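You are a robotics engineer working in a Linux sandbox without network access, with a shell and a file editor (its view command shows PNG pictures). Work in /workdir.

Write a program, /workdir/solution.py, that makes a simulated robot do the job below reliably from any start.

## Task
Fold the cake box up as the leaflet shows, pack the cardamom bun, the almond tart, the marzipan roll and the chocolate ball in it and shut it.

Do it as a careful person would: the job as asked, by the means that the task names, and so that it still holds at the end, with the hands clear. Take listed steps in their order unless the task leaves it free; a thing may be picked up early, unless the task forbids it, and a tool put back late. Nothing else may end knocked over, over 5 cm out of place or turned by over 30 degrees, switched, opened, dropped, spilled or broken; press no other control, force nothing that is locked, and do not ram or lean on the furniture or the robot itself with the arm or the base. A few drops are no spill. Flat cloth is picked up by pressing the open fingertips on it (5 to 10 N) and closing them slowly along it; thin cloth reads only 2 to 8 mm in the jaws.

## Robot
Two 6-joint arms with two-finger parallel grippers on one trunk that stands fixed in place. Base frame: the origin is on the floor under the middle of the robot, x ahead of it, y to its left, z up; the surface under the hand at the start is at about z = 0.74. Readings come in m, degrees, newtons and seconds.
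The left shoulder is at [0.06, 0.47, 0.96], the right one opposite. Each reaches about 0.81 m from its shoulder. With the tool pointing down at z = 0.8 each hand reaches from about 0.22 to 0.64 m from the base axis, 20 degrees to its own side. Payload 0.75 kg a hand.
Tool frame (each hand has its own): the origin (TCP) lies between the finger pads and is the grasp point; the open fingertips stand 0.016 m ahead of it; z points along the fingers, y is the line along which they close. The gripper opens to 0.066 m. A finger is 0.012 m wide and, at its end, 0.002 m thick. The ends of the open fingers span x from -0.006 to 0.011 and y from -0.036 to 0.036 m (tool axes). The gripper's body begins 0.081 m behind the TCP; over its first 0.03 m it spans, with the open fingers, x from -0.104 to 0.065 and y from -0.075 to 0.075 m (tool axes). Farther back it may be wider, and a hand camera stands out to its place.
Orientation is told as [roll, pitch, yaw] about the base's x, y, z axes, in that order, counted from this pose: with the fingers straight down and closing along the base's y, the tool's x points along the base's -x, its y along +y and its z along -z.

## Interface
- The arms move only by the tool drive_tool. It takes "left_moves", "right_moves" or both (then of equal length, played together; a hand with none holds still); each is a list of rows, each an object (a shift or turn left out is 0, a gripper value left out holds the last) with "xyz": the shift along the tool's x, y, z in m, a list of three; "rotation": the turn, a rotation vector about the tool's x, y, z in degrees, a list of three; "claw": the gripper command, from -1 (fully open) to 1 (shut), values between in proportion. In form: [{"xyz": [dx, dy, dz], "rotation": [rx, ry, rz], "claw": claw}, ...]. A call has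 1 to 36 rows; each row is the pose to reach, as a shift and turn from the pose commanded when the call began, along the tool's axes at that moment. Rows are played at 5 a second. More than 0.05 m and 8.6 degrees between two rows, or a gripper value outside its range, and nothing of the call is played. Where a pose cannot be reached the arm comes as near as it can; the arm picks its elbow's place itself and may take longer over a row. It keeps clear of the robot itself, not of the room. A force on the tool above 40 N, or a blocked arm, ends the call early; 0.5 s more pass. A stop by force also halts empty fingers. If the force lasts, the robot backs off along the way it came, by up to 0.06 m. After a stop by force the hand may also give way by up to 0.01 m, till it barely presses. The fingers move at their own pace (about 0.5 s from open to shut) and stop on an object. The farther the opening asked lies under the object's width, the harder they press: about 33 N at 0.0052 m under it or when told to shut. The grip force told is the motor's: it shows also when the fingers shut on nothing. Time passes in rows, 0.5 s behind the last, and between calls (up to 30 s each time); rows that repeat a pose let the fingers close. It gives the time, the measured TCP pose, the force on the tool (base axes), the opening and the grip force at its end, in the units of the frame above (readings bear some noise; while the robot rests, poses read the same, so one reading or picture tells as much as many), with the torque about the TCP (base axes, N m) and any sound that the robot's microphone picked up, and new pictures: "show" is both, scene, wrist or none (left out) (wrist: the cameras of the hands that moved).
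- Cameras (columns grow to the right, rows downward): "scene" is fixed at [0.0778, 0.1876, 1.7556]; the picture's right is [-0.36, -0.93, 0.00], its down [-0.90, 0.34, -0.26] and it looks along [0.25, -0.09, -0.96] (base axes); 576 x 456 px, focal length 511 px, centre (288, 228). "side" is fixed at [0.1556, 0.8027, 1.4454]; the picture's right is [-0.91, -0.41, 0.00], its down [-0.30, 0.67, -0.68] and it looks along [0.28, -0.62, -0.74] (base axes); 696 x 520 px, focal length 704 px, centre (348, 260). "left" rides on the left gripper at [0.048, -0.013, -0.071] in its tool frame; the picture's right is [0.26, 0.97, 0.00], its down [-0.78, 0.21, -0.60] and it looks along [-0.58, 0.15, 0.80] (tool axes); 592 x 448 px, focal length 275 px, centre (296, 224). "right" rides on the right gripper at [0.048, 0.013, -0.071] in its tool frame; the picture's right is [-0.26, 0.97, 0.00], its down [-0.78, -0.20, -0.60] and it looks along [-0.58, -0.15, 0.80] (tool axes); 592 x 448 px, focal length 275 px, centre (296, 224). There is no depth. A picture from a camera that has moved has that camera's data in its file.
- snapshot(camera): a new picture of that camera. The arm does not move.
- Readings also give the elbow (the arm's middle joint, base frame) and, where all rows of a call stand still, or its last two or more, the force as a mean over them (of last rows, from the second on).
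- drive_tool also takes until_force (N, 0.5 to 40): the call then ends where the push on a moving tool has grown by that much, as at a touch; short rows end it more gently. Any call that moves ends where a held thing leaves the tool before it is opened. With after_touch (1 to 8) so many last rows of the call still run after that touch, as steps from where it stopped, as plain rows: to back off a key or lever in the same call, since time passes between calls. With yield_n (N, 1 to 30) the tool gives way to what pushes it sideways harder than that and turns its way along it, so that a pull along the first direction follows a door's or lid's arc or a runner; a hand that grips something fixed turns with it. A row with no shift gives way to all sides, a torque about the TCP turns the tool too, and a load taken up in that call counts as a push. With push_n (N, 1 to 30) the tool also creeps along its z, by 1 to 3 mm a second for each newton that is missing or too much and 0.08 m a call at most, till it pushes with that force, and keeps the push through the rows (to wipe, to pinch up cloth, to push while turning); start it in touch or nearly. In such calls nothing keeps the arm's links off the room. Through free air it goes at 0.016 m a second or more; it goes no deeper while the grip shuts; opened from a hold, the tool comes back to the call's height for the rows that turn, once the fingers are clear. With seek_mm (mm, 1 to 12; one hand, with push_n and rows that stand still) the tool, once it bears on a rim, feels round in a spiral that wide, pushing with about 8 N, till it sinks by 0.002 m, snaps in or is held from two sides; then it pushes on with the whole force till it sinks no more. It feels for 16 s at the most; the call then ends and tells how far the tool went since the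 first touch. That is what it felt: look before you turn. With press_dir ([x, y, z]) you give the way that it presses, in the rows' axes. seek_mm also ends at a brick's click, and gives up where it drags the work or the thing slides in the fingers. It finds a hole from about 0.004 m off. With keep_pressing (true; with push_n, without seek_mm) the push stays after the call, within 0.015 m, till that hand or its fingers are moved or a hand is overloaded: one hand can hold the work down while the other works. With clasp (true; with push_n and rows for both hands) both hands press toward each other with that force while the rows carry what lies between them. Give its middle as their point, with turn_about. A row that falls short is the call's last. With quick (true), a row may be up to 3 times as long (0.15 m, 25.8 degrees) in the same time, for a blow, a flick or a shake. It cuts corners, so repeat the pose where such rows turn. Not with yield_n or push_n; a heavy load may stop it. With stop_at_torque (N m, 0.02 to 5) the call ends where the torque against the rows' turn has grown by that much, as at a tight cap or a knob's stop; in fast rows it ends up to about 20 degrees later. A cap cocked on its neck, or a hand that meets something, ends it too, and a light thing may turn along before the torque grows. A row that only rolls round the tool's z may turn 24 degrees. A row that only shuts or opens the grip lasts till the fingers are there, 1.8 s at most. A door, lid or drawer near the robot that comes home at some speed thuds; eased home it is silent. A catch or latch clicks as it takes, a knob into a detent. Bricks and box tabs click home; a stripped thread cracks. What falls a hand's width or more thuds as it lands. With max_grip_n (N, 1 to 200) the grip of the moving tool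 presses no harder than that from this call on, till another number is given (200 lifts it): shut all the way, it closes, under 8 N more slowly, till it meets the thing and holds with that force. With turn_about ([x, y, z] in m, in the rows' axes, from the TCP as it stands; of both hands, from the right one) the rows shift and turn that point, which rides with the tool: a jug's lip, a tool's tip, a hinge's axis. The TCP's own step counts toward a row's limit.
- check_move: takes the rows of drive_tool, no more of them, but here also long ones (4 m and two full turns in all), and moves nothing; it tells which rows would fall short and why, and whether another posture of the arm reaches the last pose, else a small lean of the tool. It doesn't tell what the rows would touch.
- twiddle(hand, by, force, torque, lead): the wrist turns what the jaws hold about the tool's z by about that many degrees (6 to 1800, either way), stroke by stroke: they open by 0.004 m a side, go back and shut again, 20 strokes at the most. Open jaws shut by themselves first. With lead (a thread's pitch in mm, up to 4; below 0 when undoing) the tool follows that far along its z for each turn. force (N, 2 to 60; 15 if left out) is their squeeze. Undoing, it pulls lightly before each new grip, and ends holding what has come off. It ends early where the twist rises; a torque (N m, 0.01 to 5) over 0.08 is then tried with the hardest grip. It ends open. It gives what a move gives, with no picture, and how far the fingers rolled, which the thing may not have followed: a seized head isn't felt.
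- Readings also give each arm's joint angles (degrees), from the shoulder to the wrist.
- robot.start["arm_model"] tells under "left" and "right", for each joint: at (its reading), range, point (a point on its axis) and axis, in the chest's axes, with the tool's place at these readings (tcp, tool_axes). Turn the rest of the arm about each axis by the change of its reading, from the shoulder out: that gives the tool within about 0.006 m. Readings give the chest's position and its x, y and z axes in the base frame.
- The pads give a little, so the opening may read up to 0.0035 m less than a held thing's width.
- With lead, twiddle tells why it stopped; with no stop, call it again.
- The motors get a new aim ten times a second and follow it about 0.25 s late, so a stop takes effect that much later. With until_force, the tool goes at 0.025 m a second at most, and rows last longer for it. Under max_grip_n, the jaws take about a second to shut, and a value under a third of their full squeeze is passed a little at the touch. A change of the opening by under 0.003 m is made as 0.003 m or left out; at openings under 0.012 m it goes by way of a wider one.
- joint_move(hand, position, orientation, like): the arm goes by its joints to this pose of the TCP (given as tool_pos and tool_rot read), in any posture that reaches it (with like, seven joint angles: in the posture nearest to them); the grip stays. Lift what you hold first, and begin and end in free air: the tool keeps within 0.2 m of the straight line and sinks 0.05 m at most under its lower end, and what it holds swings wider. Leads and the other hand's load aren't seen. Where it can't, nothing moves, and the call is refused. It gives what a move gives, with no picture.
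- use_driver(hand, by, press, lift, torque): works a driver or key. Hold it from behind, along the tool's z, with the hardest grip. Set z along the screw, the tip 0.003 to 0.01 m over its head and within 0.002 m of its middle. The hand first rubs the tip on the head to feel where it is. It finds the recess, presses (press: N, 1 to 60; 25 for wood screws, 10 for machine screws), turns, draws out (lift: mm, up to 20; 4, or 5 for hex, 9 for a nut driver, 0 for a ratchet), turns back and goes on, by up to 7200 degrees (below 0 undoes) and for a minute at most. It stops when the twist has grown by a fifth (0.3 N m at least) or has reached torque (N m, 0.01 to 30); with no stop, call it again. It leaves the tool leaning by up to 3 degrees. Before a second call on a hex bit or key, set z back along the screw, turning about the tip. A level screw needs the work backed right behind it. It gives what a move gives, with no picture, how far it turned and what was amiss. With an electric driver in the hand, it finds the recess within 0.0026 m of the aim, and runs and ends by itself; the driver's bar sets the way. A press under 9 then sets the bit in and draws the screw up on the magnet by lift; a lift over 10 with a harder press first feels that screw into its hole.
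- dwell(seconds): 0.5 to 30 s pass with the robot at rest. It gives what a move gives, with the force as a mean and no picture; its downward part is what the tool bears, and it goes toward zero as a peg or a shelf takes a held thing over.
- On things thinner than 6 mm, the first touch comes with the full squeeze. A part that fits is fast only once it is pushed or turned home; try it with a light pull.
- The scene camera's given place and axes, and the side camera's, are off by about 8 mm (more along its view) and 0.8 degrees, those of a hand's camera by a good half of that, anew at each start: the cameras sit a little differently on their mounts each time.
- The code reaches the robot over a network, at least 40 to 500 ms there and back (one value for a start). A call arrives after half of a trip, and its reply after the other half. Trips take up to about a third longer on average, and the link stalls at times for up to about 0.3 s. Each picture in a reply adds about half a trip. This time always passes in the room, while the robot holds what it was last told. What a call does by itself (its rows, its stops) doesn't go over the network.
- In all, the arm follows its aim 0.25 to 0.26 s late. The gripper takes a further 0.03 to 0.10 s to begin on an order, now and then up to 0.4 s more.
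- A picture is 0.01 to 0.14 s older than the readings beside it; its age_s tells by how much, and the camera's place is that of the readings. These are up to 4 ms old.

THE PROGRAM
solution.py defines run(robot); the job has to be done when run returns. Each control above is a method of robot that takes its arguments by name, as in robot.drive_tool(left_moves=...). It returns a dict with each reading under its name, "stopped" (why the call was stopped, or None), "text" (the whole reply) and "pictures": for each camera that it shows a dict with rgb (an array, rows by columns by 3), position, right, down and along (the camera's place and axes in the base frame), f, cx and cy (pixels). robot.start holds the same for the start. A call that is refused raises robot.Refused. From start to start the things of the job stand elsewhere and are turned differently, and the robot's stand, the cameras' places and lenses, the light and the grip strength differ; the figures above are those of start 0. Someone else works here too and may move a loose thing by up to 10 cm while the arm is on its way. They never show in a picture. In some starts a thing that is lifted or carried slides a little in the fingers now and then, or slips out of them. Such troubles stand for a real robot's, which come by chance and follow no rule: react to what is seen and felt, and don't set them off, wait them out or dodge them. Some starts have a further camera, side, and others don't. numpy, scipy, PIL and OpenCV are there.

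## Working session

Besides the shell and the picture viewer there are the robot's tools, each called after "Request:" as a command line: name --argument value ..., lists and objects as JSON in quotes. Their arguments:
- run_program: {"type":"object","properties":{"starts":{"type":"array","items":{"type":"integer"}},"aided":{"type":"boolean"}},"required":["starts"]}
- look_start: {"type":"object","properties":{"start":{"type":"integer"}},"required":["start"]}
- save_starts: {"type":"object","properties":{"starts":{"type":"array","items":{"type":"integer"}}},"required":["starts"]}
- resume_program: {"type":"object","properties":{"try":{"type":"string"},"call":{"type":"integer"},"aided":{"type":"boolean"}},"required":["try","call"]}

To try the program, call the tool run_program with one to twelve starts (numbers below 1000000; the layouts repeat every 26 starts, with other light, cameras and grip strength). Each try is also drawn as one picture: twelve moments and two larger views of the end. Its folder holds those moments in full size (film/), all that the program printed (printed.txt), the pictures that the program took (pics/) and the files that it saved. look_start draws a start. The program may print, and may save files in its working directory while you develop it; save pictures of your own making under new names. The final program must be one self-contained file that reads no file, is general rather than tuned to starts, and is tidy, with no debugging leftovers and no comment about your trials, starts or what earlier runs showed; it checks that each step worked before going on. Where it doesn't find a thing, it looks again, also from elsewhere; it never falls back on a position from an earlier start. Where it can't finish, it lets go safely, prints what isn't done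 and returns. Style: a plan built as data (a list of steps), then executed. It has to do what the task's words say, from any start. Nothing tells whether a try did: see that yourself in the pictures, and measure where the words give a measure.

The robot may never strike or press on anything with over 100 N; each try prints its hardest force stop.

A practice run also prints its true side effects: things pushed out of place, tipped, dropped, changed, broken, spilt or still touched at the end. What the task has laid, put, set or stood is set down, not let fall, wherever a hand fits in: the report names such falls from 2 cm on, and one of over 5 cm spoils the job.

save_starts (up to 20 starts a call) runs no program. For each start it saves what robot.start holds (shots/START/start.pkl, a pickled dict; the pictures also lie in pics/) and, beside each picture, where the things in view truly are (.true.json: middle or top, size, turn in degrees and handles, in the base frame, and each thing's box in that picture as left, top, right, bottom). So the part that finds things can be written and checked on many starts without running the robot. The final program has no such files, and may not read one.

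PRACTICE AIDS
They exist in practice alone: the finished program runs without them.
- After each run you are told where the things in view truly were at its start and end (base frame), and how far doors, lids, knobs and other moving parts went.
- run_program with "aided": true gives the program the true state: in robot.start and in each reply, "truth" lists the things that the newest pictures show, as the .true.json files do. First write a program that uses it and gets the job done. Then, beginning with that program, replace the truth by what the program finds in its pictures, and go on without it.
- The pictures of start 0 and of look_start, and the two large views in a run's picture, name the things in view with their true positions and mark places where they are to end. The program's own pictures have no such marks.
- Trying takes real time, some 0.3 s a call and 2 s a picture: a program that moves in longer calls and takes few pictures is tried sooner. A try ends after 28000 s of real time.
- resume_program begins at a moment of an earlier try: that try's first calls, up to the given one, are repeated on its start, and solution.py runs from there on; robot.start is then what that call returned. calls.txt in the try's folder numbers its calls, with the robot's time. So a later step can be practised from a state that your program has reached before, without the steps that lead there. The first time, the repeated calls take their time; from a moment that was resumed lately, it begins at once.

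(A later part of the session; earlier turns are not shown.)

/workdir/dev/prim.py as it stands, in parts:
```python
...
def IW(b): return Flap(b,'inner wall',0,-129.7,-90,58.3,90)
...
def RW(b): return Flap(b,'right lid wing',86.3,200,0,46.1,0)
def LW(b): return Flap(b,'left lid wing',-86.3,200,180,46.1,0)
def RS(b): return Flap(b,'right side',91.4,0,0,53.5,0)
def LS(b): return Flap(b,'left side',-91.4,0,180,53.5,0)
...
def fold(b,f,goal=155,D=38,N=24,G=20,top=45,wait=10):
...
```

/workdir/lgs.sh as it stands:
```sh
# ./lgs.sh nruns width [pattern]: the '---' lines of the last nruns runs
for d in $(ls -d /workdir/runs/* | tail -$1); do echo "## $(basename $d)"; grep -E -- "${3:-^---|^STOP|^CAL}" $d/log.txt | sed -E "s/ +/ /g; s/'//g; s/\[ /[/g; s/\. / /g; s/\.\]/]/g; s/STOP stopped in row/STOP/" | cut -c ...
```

Request:
run_program --starts '[28,48,45]' --aided true

```text
start 28: the program ran to its end; ended at 1058 s after 790 calls; force stops 1, the hardest at 40 N; side effects: none; picture: runs/057_start28/film.png
truly, at the start (base frame, m): cake box middle [0.364, 0.149, 0.741], turned -4.0 degrees; cardamom bun middle [0.411, -0.212, 0.757], turned -89.0 degrees; cake box inside top [0.364, 0.151, 0.743], turned -4.0 degrees; almond tart middle [0.505, -0.293, 0.757], turned -5.0 degrees; marzipan roll middle [0.504, -0.206, 0.756], turned 6.0 degrees; chocolate ball middle [0.41, -0.295, 0.759], turned -89.0 degrees; cake box left front ear middle [0.239, 0.055, 0.741], turned to -0.0 degrees (shut 90.0, open 0.0); cake box front wall middle [0.357, 0.046, 0.741], turned to -0.0 degrees (shut 90.0, open 0.0); cake box wall top middle [0.355, 0.017, 0.741], turned to -0.0 degrees (shut 90.0, open 0.0); cake box left side middle [0.246, 0.158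, 0.741], turned to -0.0 degrees (shut 90.0, open 0.0); cake box inner wall middle [0.353, -0.013, 0.741], turned to -0.0 degrees (shut 90.0, open 0.0); cake tray middle [0.459, -0.251, 0.745], turned -89.0 degrees; cake box left back ear middle [0.253, 0.26, 0.741], turned to 0.0 degrees (shut 90.0, open 0.0); cake box right front ear middle [0.475, 0.039, 0.741], turned to -0.0 degrees (shut 90.0, open 0.0); cake box back wall middle [0.371, 0.252, 0.741], turned to -0.0 degrees (shut 90.0, open 0.0); cake box right side middle [0.482, 0.141, 0.741], turned to -0.0 degrees (shut 90.0, open 0.0)
truly, at the end (base frame, m): cake box middle [0.409, 0.197, 0.742], turned -6.0 degrees; cardamom bun middle [0.411, -0.212, 0.757], turned -89.0 degrees; cake box inside top [0.41, 0.199, 0.743], turned -6.0 degrees; almond tart middle [0.505, -0.293, 0.757], turned -5.0 degrees; marzipan roll middle [0.504, -0.206, 0.756], turned 6.0 degrees; chocolate ball middle [0.41, -0.295, 0.759], turned -89.0 degrees; cake box inner wall middle [0.393, 0.036, 0.745], turned to 7.9 degrees (shut 90.0, open 0.0); cake box wall top middle [0.396, 0.065, 0.742], turned to 0.4 degrees (shut 90.0, open 0.0); cake box front wall middle [0.399, 0.095, 0.742], turned to -0.0 degrees (shut 90.0, open 0.0); cake box right front ear middle [0.51, 0.091, 0.768], turned to -41.4 degrees (shut 90.0, open 0.0); cake box left front ear middle [0.281, 0.107, 0.742], turned to 0.4 degrees (shut 90.0, open 0.0); cake box right side middle [0.5, 0.188, 0.768], turned to 90.0 degrees (shut 90.0, open 0.0); cake box left side middle [0.292, 0.209, 0.742], turned to 0.0 degrees (shut 90.0, open 0.0); cake box leaflet middle [0.667, 0.148, 0.873], turned -74.0 degrees; cake box back wall middle [0.42, 0.3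, 0.742], turned to 0.0 degrees (shut 90.0, open 0.0); cake box right back ear middle [0.513, 0.29, 0.768], turned to -3.4 degrees (shut 90.0, open 0.0)
truly, parts that move: cake box left front ear turns from 90 (shut) to 0 (open) degrees: -0 at the start, -0 to 0.4 on the way, 0.4 at the end; cake box front wall turns from 90 (shut) to 0 (open) degrees: -0 at the start, -0.1 to 0.2 on the way, -0 at the end; cake box wall top turns from 90 (shut) to 0 (open) degrees: -0 at the start, -0 to 14.5 on the way, 0.4 at the end; cake box left side turns from 90 (shut) to 0 (open) degrees: -0 at the start, -0 to 0.6 on the way, 0 at the end; cake box inner wall turns from 90 (shut) to 0 (open) degrees: -0 at the start, -0 to 25.6 on the way, 7.9 at the end; cake box left back ear turns from 90 (shut) to 0 (open) degrees: 0 at the start, 0 to 0.4 on the way, 0.3 at the end; cake box right front ear turns from 90 (shut) to 0 (open) degrees: -0 at the start, -73.6 to -0 on the way, -41.4 at the end; cake box back wall turns from 90 (shut) to 0 (open) degrees: -0 at the start, -0.4 to 0.2 on the way, 0 at the end

start 48: the program ran to its end; ended at 632 s after 615 calls; force stops 8, the hardest at 64 N; side effects: none; picture: runs/057_start48/film.png
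truly, at the start (base frame, m): cake box middle [0.378, 0.155, 0.741], turned 2.0 degrees; cardamom bun middle [0.369, -0.141, 0.757], turned -163.0 degrees; cake box inside top [0.378, 0.156, 0.743], turned 2.0 degrees; almond tart middle [0.316, -0.253, 0.757], turned -79.0 degrees; marzipan roll middle [0.399, -0.229, 0.756], turned -68.0 degrees; chocolate ball middle [0.288, -0.162, 0.759], turned -163.0 degrees; cake box front wall middle [0.381, 0.052, 0.741], turned to -0.0 degrees (shut 90.0, open 0.0); cake box left side middle [0.26, 0.151, 0.741], turned to -0.0 degrees (shut 90.0, open 0.0); cake box wall top middle [0.382, 0.022, 0.741], turned to -0.0 degrees (shut 90.0, open 0.0); cake box left front ear middle [0.263, 0.049, 0.741], turned to -0.0 degrees (shut 90.0, open 0.0); cake box inner wall middle [0.383, -0.008, 0.741], turned to -0.0 degrees (shut 90.0, open 0.0); cake tray middle [0.344, -0.198, 0.745], turned -163.0 degrees; cake box back wall middle [0.375, 0.258, 0.741], turned to -0.0 degrees (shut 90.0, open 0.0); cake box right side middle [0.496, 0.159, 0.741], turned to -0.0 degrees (shut 90.0, open 0.0); cake box right front ear middle [0.499, 0.056, 0.741], turned to -0.0 degrees (shut 90.0, open 0.0); cake box left back ear middle [0.257, 0.253, 0.741], turned to 0.0 degrees (shut 90.0, open 0.0)
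truly, at the end (base frame, m): cake box middle [0.412, 0.208, 0.742], turned -6.0 degrees; cardamom bun middle [0.369, -0.141, 0.757], turned -163.0 degrees; cake box inside top [0.413, 0.209, 0.743], turned -6.0 degrees; almond tart middle [0.316, -0.253, 0.757], turned -79.0 degrees; marzipan roll middle [0.399, -0.229, 0.756], turned -68.0 degrees; chocolate ball middle [0.288, -0.162, 0.759], turned -163.0 degrees; cake box inner wall middle [0.394, 0.046, 0.745], turned to 8.3 degrees (shut 90.0, open 0.0); cake box wall top middle [0.398, 0.075, 0.742], turned to 0.2 degrees (shut 90.0, open 0.0); cake box front wall middle [0.401, 0.105, 0.742], turned to -0.0 degrees (shut 90.0, open 0.0); cake box right front ear middle [0.513, 0.101, 0.767], turned to -41.7 degrees (shut 90.0, open 0.0); cake box left front ear middle [0.284, 0.119, 0.742], turned to 0.2 degrees (shut 90.0, open 0.0); cake box right side middle [0.504, 0.197, 0.768], turned to 87.8 degrees (shut 90.0, open 0.0); cake box left side middle [0.295, 0.221, 0.742], turned to 0.1 degrees (shut 90.0, open 0.0); cake tray middle [0.344, -0.198, 0.745], turned -163.0 degrees; cake box back wall middle [0.424, 0.31, 0.741], turned to 0.0 degrees (shut 90.0, open 0.0); cake box right back ear middle [0.534, 0.29, 0.767], turned to -41.8 degrees (shut 90.0, open 0.0)
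truly, parts that move: cake box front wall turns from 90 (shut) to 0 (open) degrees: -0 at the start, -0.1 to 0.2 on the way, -0 at the end; cake box left side turns from 90 (shut) to 0 (open) degrees: -0 at the start, -0 to 0.1 on the way, 0.1 at the end; cake box wall top turns from 90 (shut) to 0 (open) degrees: -0 at the start, -0 to 14.2 on the way, 0.2 at the end; cake box left front ear turns from 90 (shut) to 0 (open) degrees: -0 at the start, -0 to 0.2 on the way, 0.2 at the end; cake box inner wall turns from 90 (shut) to 0 (open) degrees: -0 at the start, -0 to 26.2 on the way, 8.3 at the end; cake box back wall turns from 90 (shut) to 0 (open) degrees: -0 at the start, -0.2 to 0.1 on the way, 0 at the end; cake box right side turns from 90 (shut) to 0 (open) degrees: -0 at the start, -0 to 159.5 on the way, 87.8 at the end; cake box right front ear turns from 90 (shut) to 0 (open) degrees: -0 at the start, -73.8 to -0 on the way, -41.7 at the end

start 45: the program ran to its end; ended at 581 s after 519 calls; force stops 2, the hardest at 51 N; side effects: none; picture: runs/057_start45/film.png
truly, at the start (base frame, m): cake box middle [0.314, 0.13, 0.741], turned -5.0 degrees; cardamom bun middle [0.374, -0.297, 0.757], turned 47.0 degrees; cake box inside top [0.314, 0.132, 0.743], turned -5.0 degrees; almond tart middle [0.364, -0.173, 0.757], turned 131.0 degrees; marzipan roll middle [0.304, -0.236, 0.756], turned 142.0 degrees; chocolate ball middle [0.433, -0.238, 0.759], turned 47.0 degrees; cake box front wall middle [0.305, 0.027, 0.741], turned to -0.0 degrees (shut 90.0, open 0.0); cake box wall top middle [0.303, -0.002, 0.741], turned to -0.0 degrees (shut 90.0, open 0.0); cake box right front ear middle [0.423, 0.018, 0.741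], turned to -0.0 degrees (shut 90.0, open 0.0); cake box inner wall middle [0.3, -0.032, 0.741], turned to -0.0 degrees (shut 90.0, open 0.0); cake box right side middle [0.432, 0.12, 0.741], turned to -0.0 degrees (shut 90.0, open 0.0); cake box left front ear middle [0.188, 0.038, 0.741], turned to -0.0 degrees (shut 90.0, open 0.0); cake box left side middle [0.196, 0.14, 0.741], turned to -0.0 degrees (shut 90.0, open 0.0); cake box back wall middle [0.323, 0.233, 0.741], turned to -0.0 degrees (shut 90.0, open 0.0); cake tray middle [0.367, -0.236, 0.745], turned 47.0 degrees; cake box right back ear middle [0.44, 0.223, 0.741], turned to 0.0 degrees (shut 90.0, open 0.0)
truly, at the end (base frame, m): cake box middle [0.41, 0.21, 0.742], turned -6.0 degrees; cardamom bun middle [0.374, -0.297, 0.757], turned 47.0 degrees; cake box inside top [0.41, 0.211, 0.743], turned -6.0 degrees; almond tart middle [0.364, -0.173, 0.757], turned 131.0 degrees; marzipan roll middle [0.304, -0.236, 0.756], turned 142.0 degrees; chocolate ball middle [0.433, -0.238, 0.759], turned 47.0 degrees; cake box inner wall middle [0.393, 0.048, 0.744], turned to 4.4 degrees (shut 90.0, open 0.0); cake box wall top middle [0.396, 0.077, 0.742], turned to 0.5 degrees (shut 90.0, open 0.0); cake box front wall middle [0.399, 0.107, 0.742], turned to -0.0 degrees (shut 90.0, open 0.0); cake box right front ear middle [0.511, 0.103, 0.768], turned to -41.5 degrees (shut 90.0, open 0.0); cake box left front ear middle [0.283, 0.12, 0.748], turned to 0.2 degrees (shut 90.0, open 0.0); cake box right side middle [0.502, 0.2, 0.768], turned to 89.4 degrees (shut 90.0, open 0.0); cake box left side middle [0.294, 0.222, 0.748], turned to 13.6 degrees (shut 90.0, open 0.0); cake box leaflet middle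 [0.659, 0.163, 0.873], turned -86.0 degrees; cake box back wall middle [0.421, 0.312, 0.741], turned to 0.0 degrees (shut 90.0, open 0.0); cake box right back ear middle [0.528, 0.295, 0.768], turned to -33.2 degrees (shut 90.0, open 0.0)
truly, parts that move: cake box front wall turns from 90 (shut) to 0 (open) degrees: -0 at the start, -0.1 to 0.2 on the way, -0 at the end; cake box wall top turns from 90 (shut) to 0 (open) degrees: -0 at the start, -0 to 14.6 on the way, 0.5 at the end; cake box right front ear turns from 90 (shut) to 0 (open) degrees: -0 at the start, -73.6 to -0 on the way, -41.5 at the end; cake box inner wall turns from 90 (shut) to 0 (open) degrees: -0 at the start, -0.4 to 21.3 on the way, 4.4 at the end; cake box right side turns from 90 (shut) to 0 (open) degrees: -0 at the start, -0 to 159.4 on the way, 89.4 at the end; cake box left front ear turns from 90 (shut) to 0 (open) degrees: -0 at the start, -0 to 0.2 on the way, 0.2 at the end; cake box left side turns from 90 (shut) to 0 (open) degrees: -0 at the start, -0 to 37.8 on the way, 13.6 at the end; cake box back wall turns from 90 (shut) to 0 (open) degrees: -0 at the start, -0.3 to 0.3 on the way, 0 at the end
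```

```bash
cd /workdir; ./lgs.sh 3 170 '^---|^STOP' | uniq -c -w4 | awk '{if($2=="STOP") print "STOP x"$1}' | tr '\n' ' '; ./lgs.sh 3 170 '^---'
```

```text
STOP x1 STOP x1 STOP x1 STOP x1 STOP x1 STOP x1 STOP x1 STOP x1 STOP x2 STOP x2 STOP x1 STOP x1 STOP x1 STOP x1 STOP x1 ## 057_start28
--- rs 10 n28 a-2.4 T1.0 1.8:0.19 1.8:-0.39 2.4:-0.43 | 3.4/10 2.2 F32 |2.8/10 F22 4.4 |1.6/10 F20 5.3 |-5.3/0 F28 -21.5 => 7.9 
--- 5 59.7/7 z2.4 t0.8 F19 8.2 | 58 57.3/8 z2.8 t21.7 F17 31.8 | 57 53.4/7 z4.0 t42.8 F21 53.0 | 53.4/6 z3.8 t43.0 F25 53.2 => 27.0 [342 167]
--- 13 61.8/8 z2.3 t0.6 F18 27.2 | 59 54.3/7 z2.9 t21.6 F12 57.3 | 54 27.9/0 z4.1 t41.6 F14 109.5 | 3.3/10 z6.4 t42.0 F16 133.9 => 72.9 [333 168]
--- fold 148 20.7 21.0/9 z4.8 t41.6 F22 143.7 | 145.7 -26.4 -26.4 => 85.8 -12.4 -12.5 [328 168]
--- fold 156 16.6 17.4/10 z4.4 t41.7 F21 150.9 | 155.5 -61.0 -61.0 => 92.1 -33.7 -33.7 [321 168]
--- fold 156 16.6 16.2/0 z3.4 t41.6 F25 153.9 | 154.4 -58.0 -57.9 => 92.0 -33.7 -33.7 [314 169]
--- fold 163 12.6 13.2/3 z3.7 t42.1 F25 159.2 | 159.4 -73.6 -73.5 => 95.3 -41.8 -41.8 [309 169]
--- rlw 10 n30 a-2.6 T0.3 2.0:0.07 2.1:0.08 2.8:-0.48 | 3.0/10 2.5 F27 |2.4/10 F20 5.5 |1.2/10 F21 7.2 |-0.6/10 F16 7.7 => 15.7 
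--- lf 10 n40 a-3.9 T0.7 2.5:-0.23 2.5:-0.27 2.7:-1.25 | 2.6/8 2.8 F26 |1.4/8 F25 4.1 |-4.9/0 F23 -14.1 => 5.2 
--- lf 8 n40 a-3.4 T0.7 2.0:-0.01 2.0:0.07 2.6:-0.73 | 2.9/6 2.4 F27 |1.7/7 F24 10.0 |0.8/7 F27 11.5 |-1.0/4 F4 12.6 => 16.7 
--- ls 10 n40 a-4.9 T0.8 2.7:-0.17 2.8:-0.13 2.9:-0.81 | -3.2/4 2.8 F19 |-6.8/0 F27 -11.0 => 0.3 
--- ls 8 n40 a-5.3 T0.7 2.5:-0.01 2.5:0.03 2.5:0.06 | -2.3/7 2.6 F18 |-6.5/0 F24 -12.0 => 0.1 
--- ls 12 n40 a-8.2 T0.6 0.2:-0.04 0.2:0.09 0.2:0.10 | -3.8/2 -0.2 F20 => 0.0 
--- ls 10 n40 a-1.0 T0.0 | -5.0/0 -3.7 F15 => 0.0 
--- llw 10 n40 a-1.0 T0.0 | -5.1/0 -3.9 F5 => 0.0 
--- llw 8 n40 a-1.0 T0.0 | -3.9/1 -2.8 F7 => 0.0 
--- llw 12 n40 a-1.0 T0.0 | -5.4/0 -2.9 F12 => 0.0 
--- llw 10 n40 a-1.0 T0.0 | -4.5/1 -2.6 F11 => 0.0 
--- iw 10 n26 a-3.9 T0.3 2.6:0.09 2.6:0.11 2.9:0.15 | -2.6/6 3.4 F28 |-7.4/0 F19 -8.7 => 0.5 0.5
--- iw 8 n33 a-3.5 T0.7 2.2:-0.19 2.2:-0.19 2.9:-0.19 | -0.5/7 3.2 F29 |-1.4/7 F21 5.1 |-2.0/9 F24 6.4 |-2.9/8 F27 7.8 => 4.2 0.5
--- iw 12 n33 a-3.6 T0.6 2.4:-0.16 2.7:-0.16 3.0:-0.17 | 1.0/13 3.0 F29 |0.1/10 F22 9.3 |-0.5/8 F24 10.9 |-1.7/6 F28 12.9 => 8.3 0.4
## 057_start45
--- rs 10 n29 a-4.3 T0.6 2.7:-0.17 2.8:-0.32 2.9:-0.98 | 0.2/9 2.7 F26 |-0.5/9 F20 4.2 |-1.6/6 F22 4.6 |-2.7/4 F26 4.9 => 11.8 
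--- 7 62.5/7 z2.2 t0.5 F22 12.1 | 60 59.9/7 z2.8 t21.6 F16 37.6 | 58 54.4/7 z4.1 t42.4 F21 59.9 | 54.4/6 z4.1 t42.6 F23 60.0 => 30.6 [347 172]
--- 15 62.2/8 z2.2 t0.6 F21 31.1 | 59 48.5/5 z3.0 t21.3 F14 71.2 | 52 9.2/4 z4.5 t41.1 F11 132.4 | 4.4/10 z5.6 t42.4 F23 136.0 => 73.1 [338 173]
--- fold 148 20.7 21.8/6 z4.1 t41.5 F24 143.5 | 145.4 -26.1 -26.1 => 85.5 -11.9 -11.9 [333 172]
--- fold 156 16.6 18.5/9 z4.6 t41.5 F25 148.9 | 152.1 -50.0 -50.0 => 90.3 -25.0 -25.0 [327 172]
--- fold 156 16.6 16.6/1 z4.0 t41.7 F25 152.7 | 155.3 -60.6 -60.6 => 92.2 -33.8 -33.8 [320 172]
--- fold 163 12.6 13.7/5 z4.0 t41.2 F29 158.9 | 159.4 -73.6 -73.5 => 95.3 -41.6 -41.6 [314 173]
--- rlw 10 n30 a-3.5 T0.3 2.4:0.02 2.4:-0.01 2.8:-0.36 | -0.9/10 2.8 F29 |-1.6/8 F17 4.9 |-2.4/7 F18 6.1 |-3.1/4 F21 6.3 => 13.3 
--- lf 10 n36 a-3.7 T0.7 2.5:0.05 2.5:0.12 2.8:-1.01 | 0.7/10 2.8 F20 |-0.1/10 F21 4.1 |-0.5/8 F29 5.0 |-8.6/0 F30 -20.9 => 7.7 
--- ls 10 n38 a-4.1 T0.5 2.3:0.07 2.4:0.24 2.8:-0.68 | -2.4/7 2.8 F21 |-3.1/5 F27 2.6 |-7.9/0 F27 -15.7 => 4.4 
--- ls 8 n40 a-3.3 T1.1 1.8:-0.41 1.8:-0.39 2.0:-0.41 | -0.5/7 1.7 F22 |-2.0/8 F29 7.4 |-2.4/6 F29 8.1 |-3.5/3 F31 8.1 => 13.6 
--- llw 10 n36 a-3.8 T0.6 2.2:-0.10 2.5:0.00 2.7:-0.79 | -1.6/5 2.8 F21 |-2.4/3 F31 4.2 |-3.1/0 F30 5.1 => 7.3 
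--- iw 10 n23 a-1.8 T0.6 1.9:0.00 1.9:0.49 | 3.2/9 1.7 F27 |2.5/10 F20 4.5 |-6.8/0 F20 -18.6 => 0.0 0.4
--- iw 8 n26 a-3.8 T0.6 2.4:-0.22 2.4:-0.11 2.7:-0.72 | 2.1/6 2.8 F27 |1.3/7 F20 5.0 |0.2/7 F21 6.3 |-6.4/0 F25 -28.0 => 0.3 0.5
--- iw 12 n28 a-4.5 T0.6 2.3:-0.10 2.5:-0.13 2.7:-0.61 | -1.2/9 2.6 F28 |-2.4/7 F18 4.5 |-3.1/5 F23 5.3 |-8.7/0 F26 -27.1 => 1.0 0.5
--- iw 10 n28 a-4.7 T0.6 2.2:0.16 2.3:0.02 2.7:-0.80 | -0.9/10 2.7 F27 |-1.6/7 F18 5.6 |-2.4/6 F22 6.8 |-3.5/4 F27 7.8 => 4.9 0.5
## 057_start48
--- rs 10 n32 a-3.5 T0.5 2.3:0.08 2.5:0.30 2.6:-0.41 | 0.4/9 2.8 F27 |-0.5/8 F21 3.8 |-1.2/8 F22 4.5 |-2.1/7 F27 5.0 => 11.7 
--- 7 61.1/8 z0.9 t0.1 F17 11.8 | 60 58.6/6 z1.9 t21.1 F13 36.5 | 58 53.4/7 z3.4 t42.0 F21 56.8 | 53.4/6 z3.5 t42.3 F21 57.1 => 28.6 [335 159]
--- 14 60.8/9 z1.0 t0.3 F22 29.2 | 58 40.0/2 z1.8 t21.2 F15 79.0 | 51 2.9/10 z6.2 t41.2 F14 131.5 | 3.8/13 z4.6 t42.5 F30 135.8 => 73.3 [327 155]
--- fold 148 20.7 21.1/3 z3.2 t41.1 F29 144.6 | 146.7 -27.9 -27.9 => 87.4 -13.3 -13.3 [321 154]
--- fold 156 16.6 19.5/10 z3.9 t40.8 F26 149.1 | 156.6 -64.4 -64.4 => 93.3 -35.3 -35.3 [315 155]
--- fold 156 16.6 15.7/1 z3.1 t41.0 F26 156.1 | 155.6 -63.7 -63.7 => 94.3 -38.4 -38.4 [308 156]
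--- fold 163 12.6 13.4/9 z3.1 t40.5 F36 159.2 | 159.5 -73.8 -73.8 => 95.5 -41.9 -42.0 [283 155]
--- rlw 10 n33 a-3.3 T0.4 2.2:0.08 2.6:-0.03 2.8:-1.13 | -0.2/10 2.4 F28 |-0.8/7 F18 4.7 |-1.5/10 F18 5.8 |-2.4/7 F19 6.0 => 13.6 
--- lf 10 n40 a-3.5 T0.5 2.2:0.02 2.4:-0.08 2.6:-0.88 | -0.7/9 2.7 F28 |-1.3/9 F22 3.6 |-1.9/9 F26 4.0 |0.3/0 F7 -17.2 => 8.7 
--- ls 10 n40 a-3.8 T1.3 0.9:-0.63 1.5:-0.69 2.0:-0.58 | -4.1/5 1.8 F21 |-6.6/0 F29 -11.6 => 0.1 
--- LS left hand would fall short: row 1, 2 (row 1: the arm would meet the robots body; short b
--- llw 10 n40 a-1.0 T0.0 | -4.0/4 -0.6 F19 |-6.3/0 F27 -11.2 => 0.4 
--- llw 8 n40 a-1.0 T0.0 | -5.0/3 -0.7 F19 |-7.2/0 F27 -11.2 => 0.2 
--- llw 12 n40 a-4.2 T0.4 2.6:-0.17 2.6:-0.15 2.6:-0.15 | -3.7/4 2.1 F18 |-5.9/0 F22 -10.8 => 0.6 
--- llw 10 n40 a-2.8 T0.0 | -3.1/8 1.3 F20 |-6.6/0 F30 -10.5 => 0.7 
--- iw 10 n28 a-4.8 T0.6 2.0:-0.20 2.2:-0.19 2.9:-0.14 | 1.1/8 2.7 F27 |0.1/9 F19 5.4 |-0.9/9 F21 6.9 |-8.5/0 F25 -25.2 => 3.2 0.4
--- iw 8 n28 a-4.7 T0.8 1.5:-0.38 1.7:0.14 2.0:-0.42 | 3.0/7 2.4 F25 |2.0/9 F20 8.1 |1.1/5 F21 9.8 |-0.5/6 F23 11.9 => 8.5 0.2
```

```bash
cd /workdir
grep -n -E "TEXT|STOP" runs/057_start28/log.txt | cut -c1-220 | tail -8; grep -c . runs/057_start28/calls.txt; awk 'NR>=600 && NR<=606' runs/057_start28/calls.txt | cut -c1-330; ls runs/057_start28/pics | grep left.png | tail -22 | tr '\n' ' '
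```

```text
14:STOP stopped in row 15 (left hand): the held thing left the tool;
16:STOP stopped in row 14 (left hand): the held thing left the tool;
21:STOP stopped in row 8 (left hand): the force on the tool passed i
790
600 823.5 s drive_tool
601 824.0 s check_move
602 825.3 s drive_tool
603 825.9 s check_move
604 827.2 s drive_tool
605 827.6 s check_move
606 829.1 s drive_tool
316_left.png 320_left.png 372_left.png 376_left.png 420_left.png 424_left.png 470_left.png 527_left.png 573_left.png 619_left.png 665_left.png 710_left.png 740_left.png 744_left.png 784_left.png 786_left.png 788_left.png 792_left.png 824_left.png 826_left.png 828_left.png 832_left.png 
```

View /workdir/runs/057_start28/film.png

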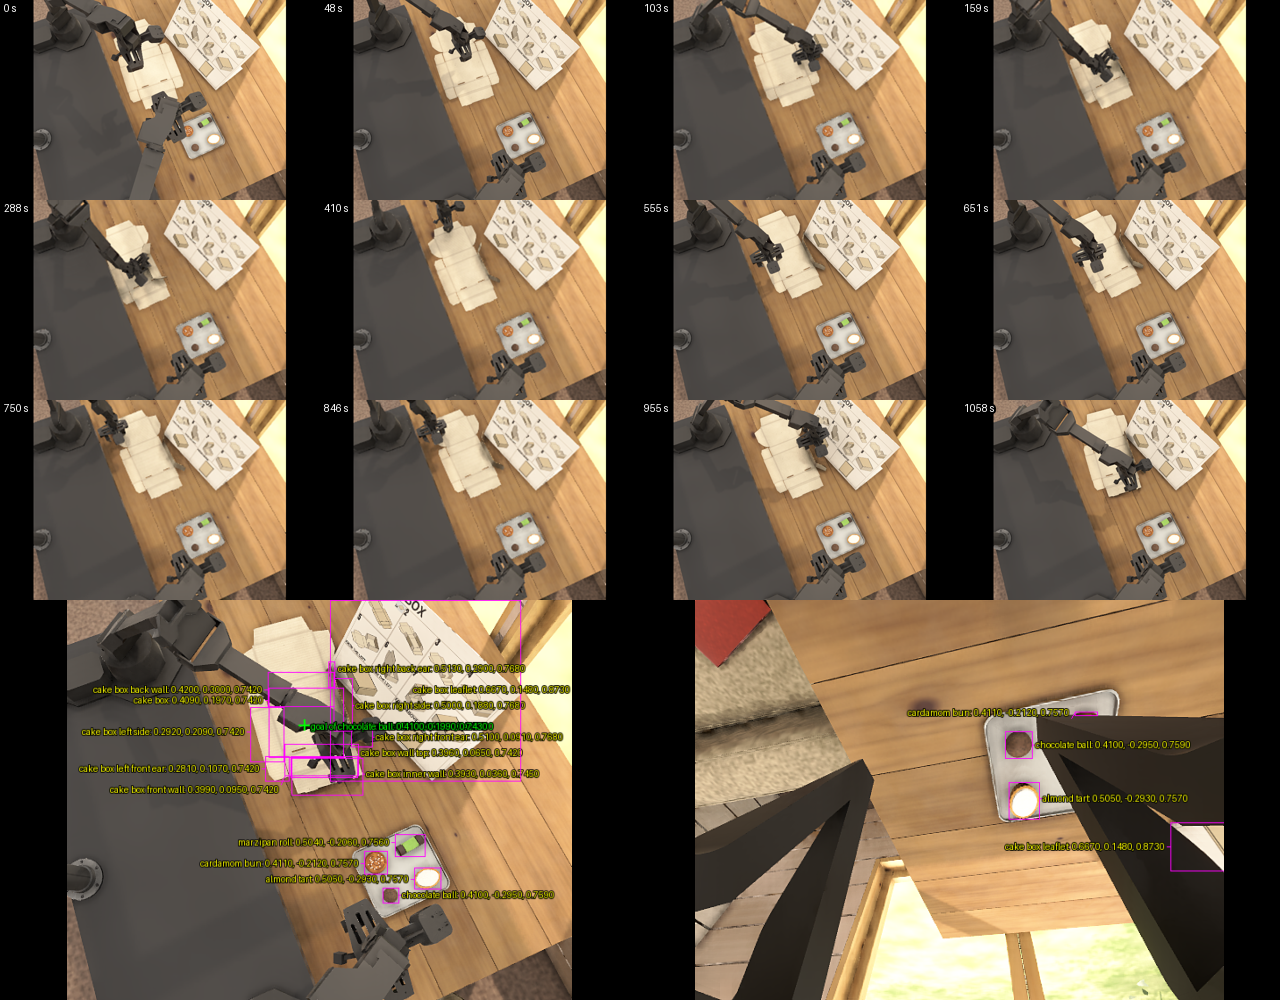

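```bash
cd /workdir; ls dev runs | head -150
```

```text
dev:
a1.py
a2.py
a3.py
a4.py
a5.py
a6.py
a7.py
a8.py
cal0.py
crop.py
ctl.py
dry.py
e1.py
e10.py
e11.py
e12.py
e13.py
e14.py
e15.py
e16.py
e17.py
e18.py
e19.py
e2.py
e20.py
e21.py
e22.py
e23.py
e24.py
e25.py
e26.py
e27.py
e28.py
e29.py
e3.py
e30.py
e31.py
e32.py
e33.py
e34.py
e35.py
e36.py
e37.py
e38.py
e39.py
e4.py
e5.py
e6.py
e7.py
e8.py
e9.py
kin.py
lib0.py
mont.py
prim.py
t1.py
t2.py
t3.py
vis0.py

runs:
003_start3
004_start20
004_start3
005_start19
005_start3
006_start19
006_start3
007_start19
008_start19
009_start19
010_start19
011_start19
012_start19
013_start19
014_start19
015_start19
016_start19
017_start19
018_start19
019_start19
020_start19
021_start19
022_start19
023_start19
024_start19
025_start19
026_start19
027_start19
028_start19
029_start19
030_start19
031_start19
032_start19
033_start19
034_start19
035_start19
036_start19
037_start19
038_start19
039_start19
040_start19
041_start19
042_start19
043_start19
044_start19
045_start19
046_start19
047_start19
048_start19
049_start19
050_start19
051_start19
052_start19
053_start19
054_start45
054_start71
054_start97
055_start28
055_start48
055_start50
056_start28
056_start31
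057_start28
057_start45
057_start48
```

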